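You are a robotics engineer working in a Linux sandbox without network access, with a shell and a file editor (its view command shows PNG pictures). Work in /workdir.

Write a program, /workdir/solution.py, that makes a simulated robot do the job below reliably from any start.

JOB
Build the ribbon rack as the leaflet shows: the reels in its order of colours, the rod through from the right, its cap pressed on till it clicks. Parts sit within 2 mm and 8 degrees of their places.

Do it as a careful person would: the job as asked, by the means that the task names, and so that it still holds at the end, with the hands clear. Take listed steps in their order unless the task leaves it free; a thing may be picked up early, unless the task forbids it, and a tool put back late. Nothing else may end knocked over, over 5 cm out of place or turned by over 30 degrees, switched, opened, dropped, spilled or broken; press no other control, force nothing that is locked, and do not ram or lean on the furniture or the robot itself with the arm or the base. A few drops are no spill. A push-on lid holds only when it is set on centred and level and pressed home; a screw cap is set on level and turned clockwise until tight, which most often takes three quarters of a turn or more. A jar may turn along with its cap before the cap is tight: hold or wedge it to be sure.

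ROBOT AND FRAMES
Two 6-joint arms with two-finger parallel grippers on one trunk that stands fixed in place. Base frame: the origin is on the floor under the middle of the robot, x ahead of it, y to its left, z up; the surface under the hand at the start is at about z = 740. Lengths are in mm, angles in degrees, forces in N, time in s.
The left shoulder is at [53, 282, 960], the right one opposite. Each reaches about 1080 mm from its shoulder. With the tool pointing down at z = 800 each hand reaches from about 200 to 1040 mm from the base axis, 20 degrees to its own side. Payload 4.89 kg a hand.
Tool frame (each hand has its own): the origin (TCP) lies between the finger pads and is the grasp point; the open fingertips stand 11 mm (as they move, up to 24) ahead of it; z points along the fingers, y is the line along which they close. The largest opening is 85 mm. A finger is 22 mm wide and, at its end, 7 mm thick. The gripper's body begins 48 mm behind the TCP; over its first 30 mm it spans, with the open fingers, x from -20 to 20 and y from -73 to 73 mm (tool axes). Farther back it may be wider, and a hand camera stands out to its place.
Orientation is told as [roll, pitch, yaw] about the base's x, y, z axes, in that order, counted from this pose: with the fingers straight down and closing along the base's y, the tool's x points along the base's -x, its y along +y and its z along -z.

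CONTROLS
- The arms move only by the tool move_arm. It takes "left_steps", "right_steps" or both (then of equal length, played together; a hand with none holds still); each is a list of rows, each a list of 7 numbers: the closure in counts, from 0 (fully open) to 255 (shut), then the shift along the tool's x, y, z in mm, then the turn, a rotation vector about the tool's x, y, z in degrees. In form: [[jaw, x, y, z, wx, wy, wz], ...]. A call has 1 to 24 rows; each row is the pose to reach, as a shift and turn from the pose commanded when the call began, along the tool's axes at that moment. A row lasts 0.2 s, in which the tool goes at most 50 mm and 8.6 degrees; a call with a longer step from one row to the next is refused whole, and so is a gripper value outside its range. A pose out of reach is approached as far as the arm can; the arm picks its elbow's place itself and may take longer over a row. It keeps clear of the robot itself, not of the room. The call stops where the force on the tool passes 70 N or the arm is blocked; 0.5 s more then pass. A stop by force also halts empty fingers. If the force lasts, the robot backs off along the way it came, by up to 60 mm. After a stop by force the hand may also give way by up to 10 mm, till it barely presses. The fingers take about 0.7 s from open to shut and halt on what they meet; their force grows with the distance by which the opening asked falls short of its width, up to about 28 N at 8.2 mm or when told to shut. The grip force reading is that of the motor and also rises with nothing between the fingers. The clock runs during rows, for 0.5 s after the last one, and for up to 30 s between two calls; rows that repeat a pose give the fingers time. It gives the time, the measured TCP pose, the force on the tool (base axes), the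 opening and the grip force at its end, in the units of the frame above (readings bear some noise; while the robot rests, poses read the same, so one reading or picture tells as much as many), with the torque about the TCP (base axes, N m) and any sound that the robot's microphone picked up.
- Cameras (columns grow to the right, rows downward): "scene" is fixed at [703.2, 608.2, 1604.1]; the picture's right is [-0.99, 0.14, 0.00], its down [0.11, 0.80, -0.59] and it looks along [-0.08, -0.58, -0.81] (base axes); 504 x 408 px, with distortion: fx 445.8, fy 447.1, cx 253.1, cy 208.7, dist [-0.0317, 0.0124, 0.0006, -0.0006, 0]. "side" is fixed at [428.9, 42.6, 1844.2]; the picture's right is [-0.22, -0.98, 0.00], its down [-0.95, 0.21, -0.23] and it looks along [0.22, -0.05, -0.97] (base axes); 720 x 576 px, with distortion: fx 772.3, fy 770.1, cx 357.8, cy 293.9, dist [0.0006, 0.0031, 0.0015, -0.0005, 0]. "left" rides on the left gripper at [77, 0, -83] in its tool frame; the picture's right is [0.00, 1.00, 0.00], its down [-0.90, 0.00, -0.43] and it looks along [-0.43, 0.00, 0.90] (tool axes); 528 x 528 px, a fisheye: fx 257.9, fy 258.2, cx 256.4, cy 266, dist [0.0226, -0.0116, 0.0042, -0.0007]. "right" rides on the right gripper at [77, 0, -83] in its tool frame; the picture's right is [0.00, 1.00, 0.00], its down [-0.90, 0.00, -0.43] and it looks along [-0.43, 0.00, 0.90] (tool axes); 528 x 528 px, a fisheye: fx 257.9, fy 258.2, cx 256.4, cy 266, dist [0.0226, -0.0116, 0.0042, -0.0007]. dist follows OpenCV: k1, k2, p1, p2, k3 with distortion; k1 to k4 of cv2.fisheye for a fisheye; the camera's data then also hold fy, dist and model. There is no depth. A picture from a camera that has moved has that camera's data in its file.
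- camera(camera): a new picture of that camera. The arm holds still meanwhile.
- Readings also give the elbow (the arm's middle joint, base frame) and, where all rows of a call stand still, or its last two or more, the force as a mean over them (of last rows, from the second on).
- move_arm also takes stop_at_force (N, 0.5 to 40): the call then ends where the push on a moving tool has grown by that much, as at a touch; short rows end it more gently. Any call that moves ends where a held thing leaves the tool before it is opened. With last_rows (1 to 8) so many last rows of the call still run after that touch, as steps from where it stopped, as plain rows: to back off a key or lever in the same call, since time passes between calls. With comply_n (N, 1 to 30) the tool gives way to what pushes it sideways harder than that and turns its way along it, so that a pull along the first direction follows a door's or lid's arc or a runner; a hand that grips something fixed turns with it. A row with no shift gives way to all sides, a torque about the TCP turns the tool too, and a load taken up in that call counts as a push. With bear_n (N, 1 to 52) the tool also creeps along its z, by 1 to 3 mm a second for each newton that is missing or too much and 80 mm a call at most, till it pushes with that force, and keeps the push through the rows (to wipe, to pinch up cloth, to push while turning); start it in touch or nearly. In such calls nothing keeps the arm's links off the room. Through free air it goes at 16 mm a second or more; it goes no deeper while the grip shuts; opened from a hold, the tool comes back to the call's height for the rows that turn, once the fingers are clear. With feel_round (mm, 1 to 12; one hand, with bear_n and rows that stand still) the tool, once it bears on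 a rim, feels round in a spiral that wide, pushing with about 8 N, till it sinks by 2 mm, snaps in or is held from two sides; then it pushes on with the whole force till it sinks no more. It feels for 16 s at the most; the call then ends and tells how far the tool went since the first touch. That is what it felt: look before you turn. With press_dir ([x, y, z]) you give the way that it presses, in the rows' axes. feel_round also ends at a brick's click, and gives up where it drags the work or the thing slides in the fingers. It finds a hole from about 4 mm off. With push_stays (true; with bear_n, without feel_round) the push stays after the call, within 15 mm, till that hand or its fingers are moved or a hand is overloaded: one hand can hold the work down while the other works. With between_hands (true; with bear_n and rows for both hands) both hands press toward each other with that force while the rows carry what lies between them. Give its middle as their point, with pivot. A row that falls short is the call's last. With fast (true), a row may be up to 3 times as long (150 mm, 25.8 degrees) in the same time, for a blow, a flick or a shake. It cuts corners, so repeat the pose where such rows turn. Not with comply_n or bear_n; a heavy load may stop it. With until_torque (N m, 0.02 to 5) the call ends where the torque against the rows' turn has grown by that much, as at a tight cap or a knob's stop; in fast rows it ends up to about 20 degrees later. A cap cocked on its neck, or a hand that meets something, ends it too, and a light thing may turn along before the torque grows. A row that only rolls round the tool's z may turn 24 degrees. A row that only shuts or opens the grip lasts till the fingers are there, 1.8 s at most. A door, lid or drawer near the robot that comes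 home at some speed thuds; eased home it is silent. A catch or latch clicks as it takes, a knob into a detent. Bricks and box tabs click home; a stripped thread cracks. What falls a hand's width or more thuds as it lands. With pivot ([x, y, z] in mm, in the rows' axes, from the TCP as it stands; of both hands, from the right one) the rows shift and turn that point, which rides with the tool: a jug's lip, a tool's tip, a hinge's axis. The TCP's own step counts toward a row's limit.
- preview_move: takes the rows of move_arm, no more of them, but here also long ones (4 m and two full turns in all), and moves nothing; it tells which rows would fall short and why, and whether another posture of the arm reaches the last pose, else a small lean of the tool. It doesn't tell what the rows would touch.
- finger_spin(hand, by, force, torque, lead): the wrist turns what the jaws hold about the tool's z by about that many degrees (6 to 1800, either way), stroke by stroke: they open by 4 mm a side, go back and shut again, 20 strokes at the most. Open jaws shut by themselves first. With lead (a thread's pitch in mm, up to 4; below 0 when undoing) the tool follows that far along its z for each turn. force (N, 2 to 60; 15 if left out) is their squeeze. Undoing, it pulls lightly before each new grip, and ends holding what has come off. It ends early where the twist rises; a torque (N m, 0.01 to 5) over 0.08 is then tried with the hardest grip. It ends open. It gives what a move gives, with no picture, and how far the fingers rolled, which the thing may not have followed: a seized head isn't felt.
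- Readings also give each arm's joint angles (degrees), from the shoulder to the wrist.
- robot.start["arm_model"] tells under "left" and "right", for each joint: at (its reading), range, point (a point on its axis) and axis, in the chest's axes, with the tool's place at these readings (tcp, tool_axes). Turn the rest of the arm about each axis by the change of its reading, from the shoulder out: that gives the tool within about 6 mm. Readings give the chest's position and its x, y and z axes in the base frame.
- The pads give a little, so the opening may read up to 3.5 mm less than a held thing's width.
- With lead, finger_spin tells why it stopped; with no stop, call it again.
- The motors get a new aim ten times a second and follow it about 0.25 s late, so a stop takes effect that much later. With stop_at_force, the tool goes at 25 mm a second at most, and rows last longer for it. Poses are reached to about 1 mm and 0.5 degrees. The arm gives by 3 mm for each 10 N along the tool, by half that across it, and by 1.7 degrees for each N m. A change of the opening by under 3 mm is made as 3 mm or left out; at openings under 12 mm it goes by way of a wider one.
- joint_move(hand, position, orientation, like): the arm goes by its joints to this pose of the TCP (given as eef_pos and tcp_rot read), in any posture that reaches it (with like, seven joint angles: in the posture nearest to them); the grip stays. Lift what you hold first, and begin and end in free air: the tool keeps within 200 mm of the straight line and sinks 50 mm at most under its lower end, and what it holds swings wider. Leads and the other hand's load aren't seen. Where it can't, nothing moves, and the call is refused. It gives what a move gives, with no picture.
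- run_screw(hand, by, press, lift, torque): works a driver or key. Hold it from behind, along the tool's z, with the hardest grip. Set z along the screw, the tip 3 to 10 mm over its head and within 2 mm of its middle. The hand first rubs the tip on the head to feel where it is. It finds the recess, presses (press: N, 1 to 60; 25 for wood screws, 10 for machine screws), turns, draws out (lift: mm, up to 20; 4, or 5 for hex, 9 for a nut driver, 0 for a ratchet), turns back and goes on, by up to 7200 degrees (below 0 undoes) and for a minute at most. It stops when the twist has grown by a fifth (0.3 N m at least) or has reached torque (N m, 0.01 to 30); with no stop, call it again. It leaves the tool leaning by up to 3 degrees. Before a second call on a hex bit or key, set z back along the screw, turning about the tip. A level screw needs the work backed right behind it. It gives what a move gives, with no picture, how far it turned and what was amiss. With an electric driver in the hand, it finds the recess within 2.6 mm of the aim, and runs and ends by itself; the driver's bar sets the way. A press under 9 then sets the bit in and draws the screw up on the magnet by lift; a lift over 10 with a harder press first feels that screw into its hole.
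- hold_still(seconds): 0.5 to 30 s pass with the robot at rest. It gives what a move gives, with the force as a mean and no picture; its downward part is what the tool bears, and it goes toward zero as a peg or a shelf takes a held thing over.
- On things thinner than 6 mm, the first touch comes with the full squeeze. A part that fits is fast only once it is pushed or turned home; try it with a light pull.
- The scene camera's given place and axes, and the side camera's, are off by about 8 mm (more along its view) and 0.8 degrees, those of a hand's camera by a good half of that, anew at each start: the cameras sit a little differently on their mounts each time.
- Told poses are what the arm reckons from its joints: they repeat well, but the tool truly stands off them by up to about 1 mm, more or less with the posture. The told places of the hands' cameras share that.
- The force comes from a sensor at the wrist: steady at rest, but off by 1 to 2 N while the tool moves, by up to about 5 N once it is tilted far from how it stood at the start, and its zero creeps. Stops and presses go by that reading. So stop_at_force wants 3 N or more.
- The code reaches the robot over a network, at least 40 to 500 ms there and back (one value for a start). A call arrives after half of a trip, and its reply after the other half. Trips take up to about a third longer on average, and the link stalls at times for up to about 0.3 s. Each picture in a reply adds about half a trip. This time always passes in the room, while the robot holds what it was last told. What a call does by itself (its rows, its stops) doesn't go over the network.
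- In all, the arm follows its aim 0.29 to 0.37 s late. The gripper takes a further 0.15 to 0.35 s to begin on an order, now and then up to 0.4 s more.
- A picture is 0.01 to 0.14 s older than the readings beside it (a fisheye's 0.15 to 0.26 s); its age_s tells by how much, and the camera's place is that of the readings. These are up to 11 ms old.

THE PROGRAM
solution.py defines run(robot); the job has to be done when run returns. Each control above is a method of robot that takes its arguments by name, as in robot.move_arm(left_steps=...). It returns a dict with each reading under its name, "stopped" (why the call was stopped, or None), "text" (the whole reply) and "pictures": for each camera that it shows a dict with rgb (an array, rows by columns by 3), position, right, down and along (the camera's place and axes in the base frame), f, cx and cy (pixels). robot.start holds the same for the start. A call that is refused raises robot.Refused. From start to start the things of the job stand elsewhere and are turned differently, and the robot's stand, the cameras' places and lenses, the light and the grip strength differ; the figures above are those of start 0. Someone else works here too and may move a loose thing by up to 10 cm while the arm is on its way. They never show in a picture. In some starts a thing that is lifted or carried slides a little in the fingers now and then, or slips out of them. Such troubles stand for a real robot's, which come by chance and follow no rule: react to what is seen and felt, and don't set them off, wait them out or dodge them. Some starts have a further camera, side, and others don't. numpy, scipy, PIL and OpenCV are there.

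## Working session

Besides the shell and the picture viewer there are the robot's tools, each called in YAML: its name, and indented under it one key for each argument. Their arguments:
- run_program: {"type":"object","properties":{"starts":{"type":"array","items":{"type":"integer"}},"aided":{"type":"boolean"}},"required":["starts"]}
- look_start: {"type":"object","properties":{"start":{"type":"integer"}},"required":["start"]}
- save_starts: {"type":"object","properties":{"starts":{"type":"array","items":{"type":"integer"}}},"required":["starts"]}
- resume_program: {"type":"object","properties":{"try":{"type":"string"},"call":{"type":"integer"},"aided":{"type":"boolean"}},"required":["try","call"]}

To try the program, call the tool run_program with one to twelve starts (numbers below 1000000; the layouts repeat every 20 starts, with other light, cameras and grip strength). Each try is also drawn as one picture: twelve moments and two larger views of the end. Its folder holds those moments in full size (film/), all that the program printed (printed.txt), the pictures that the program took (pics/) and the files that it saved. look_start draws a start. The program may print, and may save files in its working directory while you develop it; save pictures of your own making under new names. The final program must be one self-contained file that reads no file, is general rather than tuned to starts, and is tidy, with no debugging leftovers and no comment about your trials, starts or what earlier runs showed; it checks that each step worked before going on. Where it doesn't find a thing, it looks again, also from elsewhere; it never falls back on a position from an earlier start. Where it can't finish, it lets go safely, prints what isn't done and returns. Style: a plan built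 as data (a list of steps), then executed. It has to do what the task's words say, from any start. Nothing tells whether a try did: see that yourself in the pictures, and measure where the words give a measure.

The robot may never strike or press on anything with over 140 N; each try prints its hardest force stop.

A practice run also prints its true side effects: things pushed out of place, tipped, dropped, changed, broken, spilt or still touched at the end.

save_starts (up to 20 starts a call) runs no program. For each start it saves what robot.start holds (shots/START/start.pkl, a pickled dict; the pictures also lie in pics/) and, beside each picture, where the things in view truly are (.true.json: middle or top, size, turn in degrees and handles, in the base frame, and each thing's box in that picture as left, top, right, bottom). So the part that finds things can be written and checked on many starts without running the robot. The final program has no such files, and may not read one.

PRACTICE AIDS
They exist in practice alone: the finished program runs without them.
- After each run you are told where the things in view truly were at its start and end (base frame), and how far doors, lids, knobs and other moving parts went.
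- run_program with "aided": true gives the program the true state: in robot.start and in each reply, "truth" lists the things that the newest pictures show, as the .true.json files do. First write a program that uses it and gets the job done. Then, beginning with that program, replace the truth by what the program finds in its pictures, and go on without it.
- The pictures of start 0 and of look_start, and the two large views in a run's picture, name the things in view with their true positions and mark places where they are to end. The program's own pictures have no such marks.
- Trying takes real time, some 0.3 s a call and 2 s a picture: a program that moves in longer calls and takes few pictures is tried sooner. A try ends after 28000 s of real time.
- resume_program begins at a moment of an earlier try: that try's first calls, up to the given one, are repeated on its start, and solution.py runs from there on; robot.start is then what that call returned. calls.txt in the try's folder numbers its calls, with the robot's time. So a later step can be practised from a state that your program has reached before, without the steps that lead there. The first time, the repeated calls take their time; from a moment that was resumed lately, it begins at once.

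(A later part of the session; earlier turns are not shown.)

```bash
cd /workdir && wc -l src/*.py && cat src/00_head.py src/10_geometry.py src/20_parts.py
```

```text
   27 src/00_head.py
  209 src/10_geometry.py
  208 src/20_parts.py
  416 src/30_vision.py
  155 src/40_arm.py
  219 src/50_bench.py
  131 src/60_grips.py
  182 src/70_handling.py
  266 src/80_steps.py
   66 src/90_plan.py
 1879 total
"""Builds the ribbon rack: cheeks, dividers, reels, rod, cap and ruler.

Each part has a known shape. It is found by fitting that shape to the hand
cameras' pictures, taken with a grip that also suits its seat, measured in the
fingers beside the rack, and let in under a force guard. A part that is not
where it was, or that leaves the fingers, is searched for and taken again.
The job itself is the list PLAN at the end of the file.
"""
import collections
import functools
import itertools
from dataclasses import dataclass, field

import cv2
import numpy as np
from numpy.linalg import norm
from scipy.ndimage import maximum_filter1d
from scipy.optimize import least_squares, linear_sum_assignment
from scipy.spatial.transform import Rotation

TABLE = 740.0


class Setback(Exception):
    """Something did not go as planned; the step may be tried again."""


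# --------------------------------------------------------------------------
# Poses (4 x 4 matrices, mm and degrees)
# --------------------------------------------------------------------------
X, Y, Z = np.eye(3)


def pose(at=(0, 0, 0), axes=None):
    out = np.eye(4)
    out[:3, 3] = at
    if axes is not None:
        out[:3, :3] = axes
    return out


def turn(axis, degrees):
    return pose(axes=rotation(np.asarray(axis, float) * degrees))


def rotation(vector):
    return cv2.Rodrigues(np.radians(np.asarray(vector, float)))[0]


def rotation_vector(axes):
    return Rotation.from_matrix(axes[:3, :3]).as_rotvec(degrees=True)


def inverse(T):
    return pose(-T[:3, :3].T @ T[:3, 3], T[:3, :3].T)


def place(T, points):
    return np.asarray(points, float) @ T[:3, :3].T + T[:3, 3]


def shifted(T, by):
    return pose(by) @ T


def nudged(T, step, about=(0, 0, 0)):
    """T shifted by step[:3] and turned by step[3:] about a point, in its own axes."""
    axes = rotation(step[3:6])
    return T @ pose(step[:3] + about - axes @ about, axes)


def between(A, B, share):
    spin = rotation_vector(A[:3, :3].T @ B[:3, :3])
    return pose(A[:3, 3] + share * (B[:3, 3] - A[:3, 3]), A[:3, :3] @ rotation(share * spin))


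def gap(A, B):
    """Distance and angle between two poses."""
    cosine = (np.sum(A[:3, :3] * B[:3, :3]) - 1) / 2
    return norm(A[:3, 3] - B[:3, 3]), np.degrees(np.arccos(np.clip(cosine, -1, 1)))


def unit(v):
    return v / (norm(v, axis=-1, keepdims=True) + 1e-12)


def heading(T):
    return np.degrees(np.arctan2(T[1, 0], T[0, 0]))


def wrap(degrees):
    return (degrees + 180) % 360 - 180


def rolled_like(T, other):
    """T turned about its x axis so that its y axis is nearest to another's."""
    return T @ turn(X, np.degrees(np.arctan2(T[:3, 2] @ other[:3, 1], T[:3, 1] @ other[:3, 1])))


def on_table(x, y, yaw, height=0.0):
    return pose((x, y, TABLE + height)) @ turn(Z, yaw)


# --------------------------------------------------------------------------
# Shapes: convex solids for hiding and collisions, sampled edges for fitting
# --------------------------------------------------------------------------
ALONG_X = pose(axes=np.array([Y, Z, X]).T)


def arc(radius, centre=(0, 0), start=0, end=360, step=10):
    a = np.radians(np.arange(start, end + (end - start < 360), step))
    return np.c_[np.cos(a), np.sin(a)] * radius + centre


def rectangle(x0, x1, y0, y1):
    return np.array([(x0, y0), (x1, y0), (x1, y1), (x0, y1)], float)


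class Shape:
    def __init__(self, spacing=3.0):
        self.spacing, self.solids, self.rows, self.hulls = spacing, [], [], []
        self.gleaming = False       # whether the edges drawn next are of polished metal

    def edge(self, a, b, n1, n2, sharp=True):
        a, b = np.array(a, float), np.array(b, float)
        count = max(1, int(norm(b - a) / self.spacing + 0.41))
        for share in (np.arange(count) + 0.5) / count:
            self.rows.append([*(a + share * (b - a)), *unit(b - a), *n1, *n2, sharp, self.gleaming])

    def mark(self, outline, z, up=1, frame=pose()):
        """A closed line on a flat face: the rim of a hole or a printed ring."""
        ring = place(frame, np.c_[outline, np.full(len(outline), z)])
        normal = frame[:3, 2] * up
        for a, b in zip(ring, np.roll(ring, -1, 0)):
            self.edge(a, b, normal, normal)
        return self

    def prism(self, outline, z0, z1, frame=pose(), rims=(True, True), ribs=True, lowest=-np.inf):
        """A convex outline (counter-clockwise), drawn out along the frame's z."""
        low, high = (place(frame, np.c_[outline, np.full(len(outline), z)]) for z in (z0, z1))
        up = frame[:3, 2]
        sides = unit(np.cross(np.roll(low, -1, 0) - low, up))
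        normals = np.vstack([sides, -up, up])
        offsets = np.r_[np.sum(sides * low, 1), -up @ low[0], up @ high[0]]
        corners = np.vstack([low, high])
        middle = corners.mean(0)
        self.solids.append((normals, offsets, middle, norm(corners - middle, axis=1).max()))
        self.hulls.append(corners)
        for i, side in enumerate(sides):
            j = (i + 1) % len(sides)
            raised = max(low[i, 2], low[j, 2]) > lowest
            if rims[0] and raised:
                self.edge(low[i], low[j], side, -up)
            if rims[1] and raised:
                self.edge(high[i], high[j], side, up)
            if ribs and low[i, 2] > lowest:
                self.edge(low[i], high[i], sides[i - 1], side, sides[i - 1] @ side < 0.8)
        return self

    def box(self, x0, x1, y0, y1, z0, z1, **options):
        return self.prism(rectangle(x0, x1, y0, y1), z0, z1, **options)

    def add(self, other, at):
        back = at[:3, :3].T
        self.rows += list(np.c_[place(at, other.points), other.tangents @ back, other.n1 @ back, other.n2 @ back,
                                other.sharp, other.shiny])
        self.solids += [(normals @ back, offsets + normals @ back @ at[:3, 3], place(at, middle), radius)
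                        for normals, offsets, middle, radius in other.solids]
        self.hulls += [place(at, hull) for hull in other.hulls]
        return self

    def done(self):
        rows = np.array(self.rows)
        self.points, self.tangents, self.n1, self.n2 = (rows[:, i:i + 3] for i in (0, 3, 6, 9))
        self.sharp, self.shiny = rows[:, 12] > 0, rows[:, 13] > 0
        self.corners = np.vstack(self.hulls)
        self.lows, self.highs = np.array([(hull.min(0), hull.max(0)) for hull in self.hulls]).transpose(1, 0, 2)
        self.low, self.high = self.corners.min(0), self.corners.max(0)
        self.middle = (self.low + self.high) / 2
        self.radius = norm(self.corners - self.middle, axis=1).max()
        return self

    def distance(self, points):
        """Least distance of each point from the solids (below 0 inside)."""
        return np.min([(points @ n.T - d).max(-1) for n, d, _, _ in self.solids], 0)

    def filling(self, solids, count=90):
        """Points spread through some of the solids."""
        chance = np.random.default_rng(0)
        corners = np.vstack([self.hulls[i] for i in solids])
        points = chance.uniform(corners.min(0), corners.max(0), (40 * count, 3))
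        inside = [(points @ self.solids[i][0].T < self.solids[i][1]).all(1) for i in solids]
        return points[np.any(inside, 0)][:count]

    def hides(self, points, eye, grown=-0.15):
        """Which points have a solid between them and the eye."""
        hidden = np.zeros(len(points), bool)
        rays = eye - points
        length = norm(rays, axis=1) + 1e-9
        for normals, offsets, middle, radius in self.solids:
            near = np.flatnonzero(norm(np.cross(middle - points, rays), axis=1) < (radius + 3) * length)
            if len(near):
                speed = rays[near] @ normals.T
                at = (offsets + grown - points[near] @ normals.T) / np.where(speed == 0, 1e-12, speed)
                enter = np.where(speed < 0, at, 0).max(1)
                leave = np.where(speed >= 0, at, 1).min(1)
                hidden[near] |= enter < leave
        return hidden

    def outline(self, eye):
        """Indices of the edge samples that show from the eye."""
        rays = unit(eye - self.points)
        f1, f2 = np.sum(rays * self.n1, 1), np.sum(rays * self.n2, 1)
        shown = np.flatnonzero(np.where(self.sharp, np.maximum(f1, f2) > 0.12, f1 * f2 < 0))
        return shown[~self.hides(self.points[shown], eye)]


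def clearance(moving, poses, fixed, at, reach=12.0):
    """Least distance between a shape at any of some poses and another shape, up to reach."""
    relative = inverse(at) @ np.asarray(poses)
    centres = (moving.lows + moving.highs) / 2 @ relative[:, :3, :3].transpose(0, 2, 1) + relative[:, None, :3, 3]
    halves = (moving.highs - moving.lows) / 2 @ np.abs(relative[:, :3, :3]).transpose(0, 2, 1) + reach
    relative = relative[((centres + halves > fixed.low) & (centres - halves < fixed.high)).all(2).any(1)]
    least = reach
    if not len(relative):
        return least
    for solid, other, frames in ((fixed, moving, relative), (moving, fixed, np.linalg.inv(relative))):
        points = (other.points @ frames[:, :3, :3].transpose(0, 2, 1) + frames[:, None, :3, 3]).reshape(-1, 3)
        points = points[((points > solid.low - reach) & (points < solid.high + reach)).all(1)]
        near = ((points > solid.lows[:, None] - reach) & (points < solid.highs[:, None] + reach)).all(2)
        for i in np.flatnonzero(near.any(1)):
            normals, offsets = solid.solids[i][:2]
            least = min(least, (points[near[i]] @ normals.T - offsets).max(1).min())
    return least


# --------------------------------------------------------------------------
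# The kit. Rack axes: x along the rod from left to right, y to the back, z up.
# Every part is drawn as it sits in the rack, and is gripped along its y.
# --------------------------------------------------------------------------
PITCH = 31.8
AXIS_Y, AXIS_Z, ROD_Z = 13.0, 50.0, 49.4
SLOT_FLOOR, BASE_TOP, CRADLE_TOP = 8.0, 20.0, 36.0
CHEEK_X, CHEEK_FACE = 113.3, 117.8
PEG_X, PEG_Y, PEG_TOP = 90.0, -39.5, 30.0
ROD_LENGTH, KNOB_LENGTH, CAP_LENGTH = 254.0, 18.0, 22.0
HOLDER_SLOTS = [(46 * i - 69, 45 * j, 5) for i in range(4) for j in (-1, 1)]
HALF_TURN = turn(Z, 180)


def base_shape():
    shape = Shape(4).box(-127, 127, -53, 53, 0, BASE_TOP)
    slots = [((i - 2.5) * PITCH, 2.9) for i in range(6)] + [(-CHEEK_X, 4.9), (CHEEK_X, 4.9)]
    for x, half in slots:
        shape.mark(rectangle(x - half, x + half, AXIS_Y - 24.4, AXIS_Y + 24.4), BASE_TOP)
    for bay, side in itertools.product(range(-3, 4), (1, -1)):
        wedge = np.array([(8.2, BASE_TOP), (24, BASE_TOP), (24, CRADLE_TOP - 0.2)])[::side]
        shape.prism(wedge * (side, 1) + (AXIS_Y, 0), bay * PITCH - 12, bay * PITCH + 12, ALONG_X,
                    lowest=BASE_TOP + 0.1)
    for x in (-PEG_X, PEG_X):
        shape.prism(arc(2.7, (x, PEG_Y), step=30), BASE_TOP, PEG_TOP, rims=(False, True))
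    return shape.done()


def add_plate(shape, thickness, height, at=(0, 0, 0)):
    frame = pose(at) @ ALONG_X
    outline = np.vstack([[(-24.07, 0), (24.07, 0)], arc(24.07, (0, height - 24), 0, 180)])
    shape.prism(outline, -thickness / 2, thickness / 2, frame)
    for side in (1, -1):
        shape.mark(arc(4.75, (0, 42), step=30), side * thickness / 2, side, frame)
    return shape


def reel_shape():
    shape = Shape(4).prism(arc(25.6), -9.8, 9.8, ALONG_X)
    for side in (1, -1):
        shape.prism(arc(27), *sorted((9.8 * side, 11 * side)), ALONG_X, rims=(side < 0, side > 0), ribs=False)
        shape.mark(arc(11, step=20), side * 11, side, ALONG_X)
        shape.mark(arc(6, step=30), side * 11, side, ALONG_X)
    return shape.done()


def cap_shape():
    shape = Shape().prism(arc(11.1, step=15), 2 - CAP_LENGTH, 0, ALONG_X, rims=(False, True))
    shape.prism(arc(9, step=15), -CAP_LENGTH, 2 - CAP_LENGTH, ALONG_X, rims=(True, False), ribs=False)
    return shape.mark(arc(4.2, step=30), 0, 1, ALONG_X).done()


def rod_shape():
    shape = Shape().prism(arc(11, step=15), 0, KNOB_LENGTH - 2, ALONG_X, rims=(True, False))
    shape.prism(arc(9, step=15), KNOB_LENGTH - 2, KNOB_LENGTH, ALONG_X, rims=(False, True), ribs=False)
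    shape.spacing, shape.gleaming = 6, True
    shape.prism(arc(4, step=22.5), 6 - ROD_LENGTH, 0, ALONG_X, rims=(False, False))
    shape.prism(arc(1.5, step=60), -ROD_LENGTH, 6 - ROD_LENGTH, ALONG_X, rims=(True, False), ribs=False)
    return shape.done()


def ruler_shape():
    shape = Shape(4).box(-100, 100, -9, 9, 0, 10)
    for x in (-PEG_X, PEG_X):
        shape.mark(arc(3.5, (x, 0), step=20), 10)
    return shape.done()


def holder_shape(plates=()):
    shape = Shape(5).box(-90, 90, -80, 80, 0, 15)
    for at in plates:
        add_plate(shape, 6, 68, at)
    return shape.done()


def stand_shape():
    shape = Shape(5).box(-91, 91, -12, 12, 0, 4)
    for x, y in itertools.product((-85, 85), (-8.2, 8.2)):
        shape.box(x - 6, x + 6, y - 3.8, y + 3.8, 4, 22)
    return shape.done()


def room_shape():
    """The leaflet on its easel, the wall and the sill, from the middle of the leaflet's foot."""
    across = pose(axes=np.array([X, Z, -Y]).T)
    shape = Shape(10)
    for z in np.arange(0, 260, 26):
        step = np.array([(0.57 * z, z), (195, z), (195, z + 26), (0.57 * (z + 26), z + 26)])
        shape.prism(step, -210, 210, across, ribs=False)
    shape.spacing = 60
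    return shape.box(195, 400, -700, 700, 0, 900).box(135, 200, -700, 700, 255, 380).done()


def fingertip(opening):
    """How far the fingertips stand ahead of the TCP."""
    return float(np.interp(opening, (0, 13, 35, 53, 70, 85), (24, 24.3, 23.3, 20.7, 16.5, 11)))


@functools.lru_cache(maxsize=None)
def gripper_shape(opening, camera=True):
    tip, g = fingertip(opening), opening / 2
    shape = Shape(4)
    for side in (1, -1):
        def mirrored(points):
            return (np.array(points, float) * (side, 1))[::side]
        shape.spacing = 3
        shape.prism(mirrored(rectangle(g, g + 7, tip - 38, tip)), -11, 11, ALONG_X)
        shape.prism(mirrored(rectangle(g + 7, g + 13.5, tip - 42, tip - 7)), -8, 8, ALONG_X)
        shape.spacing = 5
        linkage = cv2.convexHull(np.float32([(g + 1, tip - 38), (g + 13, tip - 38), (g + 34, tip - 44),
                                             (70, -72), (70, -96), (7, -96), (7, -64)]))[:, 0]
        shape.prism(mirrored(linkage), -19, 19, ALONG_X)
    shape.prism(np.array([(-43, -103), (43, -103), (43, -80), (22, -47), (-22, -47), (-43, -80)]), -16, 16, ALONG_X)
    shape.spacing = 7
    shape.box(-57, -28, -19, 19, -122, -82)
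    if camera:
        across = pose(axes=np.array([X, Z, -Y]).T)
        shape.prism(np.array([(37, -130), (76, -118), (102, -106), (92, -84), (37, -116)]), -14, 14, across)
    shape.spacing = 12
    return shape.prism(arc(39, step=20), -200, -102).done()


# Colour ranges against the table's: (red over blue), (green over both), (lightness), as logarithms.
PAINTS = {
    "table": ((-0.22, 0.17), (-0.07, 0.07), (-0.9, 0.6)),
    "paper": ((0.15, 0.55), (-0.08, 0.1), (0.08, 2)),
    "wood": ((0.4, 1.7), (-0.05, 0.22), (-1.3, 2)),
    "pale": ((0.4, 1.15), (-0.02, 0.17), (-0.9, 2)),
    "dark": ((0.38, 1.5), (-0.2, 0.05), (-3, -0.05)),
    "brass": ((0.35, 1.8), (0.04, 0.5), (-0.7, 2)),
}
WHITE = 0.28                        # white's red over blue, against the table's
RIBBONS = {"red": -26, "orange": 4, "yellow": 27, "green": 90, "blue": -175, "purple": -112, "pink": -52}  # hues

# How far a fit may shift (mm) and turn (degrees) a pose along each axis.
RESTING = np.array([4, 4, 0.5, 0.2, 0.2, 4])
LOOSE = np.array([4, 4, 4, 6, 6, 6])
PINCHED = np.array([4, 0.8, 4, 1.5, 8, 1.5])
SEATED = np.array([2, 0.4, 0.4, 0.6, 0.8, 0.8])


@dataclass(eq=False)
class Kind:
    shape: Shape
    rests: list                     # the poses in which it can lie on a table, the usual one first
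    painted: tuple = (0,)           # which of its solids show its paint
    width: float = 0.0              # between the pads
    face: tuple = (0, 0, 0, 0)      # x and z ranges over which the pads can bear
    holds: tuple = ()               # x, z and how far the fingertips reach past there; the best first
    round: bool = False             # the same all round its x axis
    flips: tuple = (0, 180)         # turns of the tool about its own axis with which it may be held
    reversible: bool = False        # fits its seat either way round
    approach: tuple = (0, 0, 20)    # from its seat to where it is lined up
    leans: tuple = (0,)             # angles about its x at which it can go in
    short: float = 1.0              # it may be let go this far short of its seat
    filling: np.ndarray = field(init=False)

    def __post_init__(self):
        self.filling = self.shape.filling(self.painted)


def lying(height, tilt=90):
    return pose((0, 0, height)) @ turn(Y, -tilt)


def plate_kind(thickness, height, grips):
    return Kind(add_plate(Shape(), thickness, height).done(), [lying(thickness / 2), pose()], width=48,
                face=(-thickness / 2, thickness / 2, 1, height - 24), holds=[(0, z, 5) for z in grips],
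                reversible=True, approach=(0, 0, 44), short=6)


BASE = Kind(base_shape(), [pose()], width=48, face=(-12, 12, 21, 35), holds=[(0, 28, 6)])
CHEEK = plate_kind(9, 78, (38, 42, 34, 24, 14))
DIVIDER = plate_kind(5, 66, (35, 38, 31, 24, 14))
REEL = Kind(reel_shape(), [lying(11), lying(27, 0)], width=54, face=(-11, 11, 0, 0), holds=[(0, 0, 12), (0, 0, 7)],
            round=True, reversible=True, approach=(0, 0, 72), short=7)
ROD = Kind(rod_shape(), [lying(20, 0), lying(11, 1.6)], width=8, face=(-240, -2, 0, 0),
           holds=[(x, 0, 10) for x in (-58, -72, -90)], round=True, approach=(ROD_LENGTH + 12, 0, 0),
           flips=(0,), leans=(0, 20, -20), short=121)
CAP = Kind(cap_shape(), [lying(0, -90), lying(11, 0), lying(CAP_LENGTH)], width=22, face=(-20, 0, 0, 0),
           holds=[(-13, 0, 8), (-13, 0, 4)], round=True, approach=(-28, 0, 0), leans=(0, 20, -20), short=10)
RULER = Kind(ruler_shape(), [pose()], width=18, face=(-95, 95, 0.5, 10), holds=[(x, 9, 5) for x in (0, -30, 30)],
             reversible=True, approach=(0, 0, 22), leans=(0, 5, -5), short=6.5)
FULL_HOLDER = Kind(holder_shape(HOLDER_SLOTS), [pose()], painted=range(1, 9))
HOLDER = Kind(holder_shape(), [pose()])
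STAND = Kind(stand_shape(), [pose()])
ROOM = Kind(room_shape(), [pose()])


@dataclass(eq=False)
class Thing:
    name: str
    kind: Kind
    paint: str = None
    pose: np.ndarray = None         # where it is, or was last seen
    leeway: np.ndarray = None       # how it is free to move there; None while it is lost
    seat: np.ndarray = None         # its place in the rack, once it sits there
    spurned: list = field(default_factory=list)     # tool poses with which taking it has failed

    @property
    def shape(self):
        return self.kind.shape

    @property
    def middle(self):
        return place(self.pose, self.shape.middle)
```

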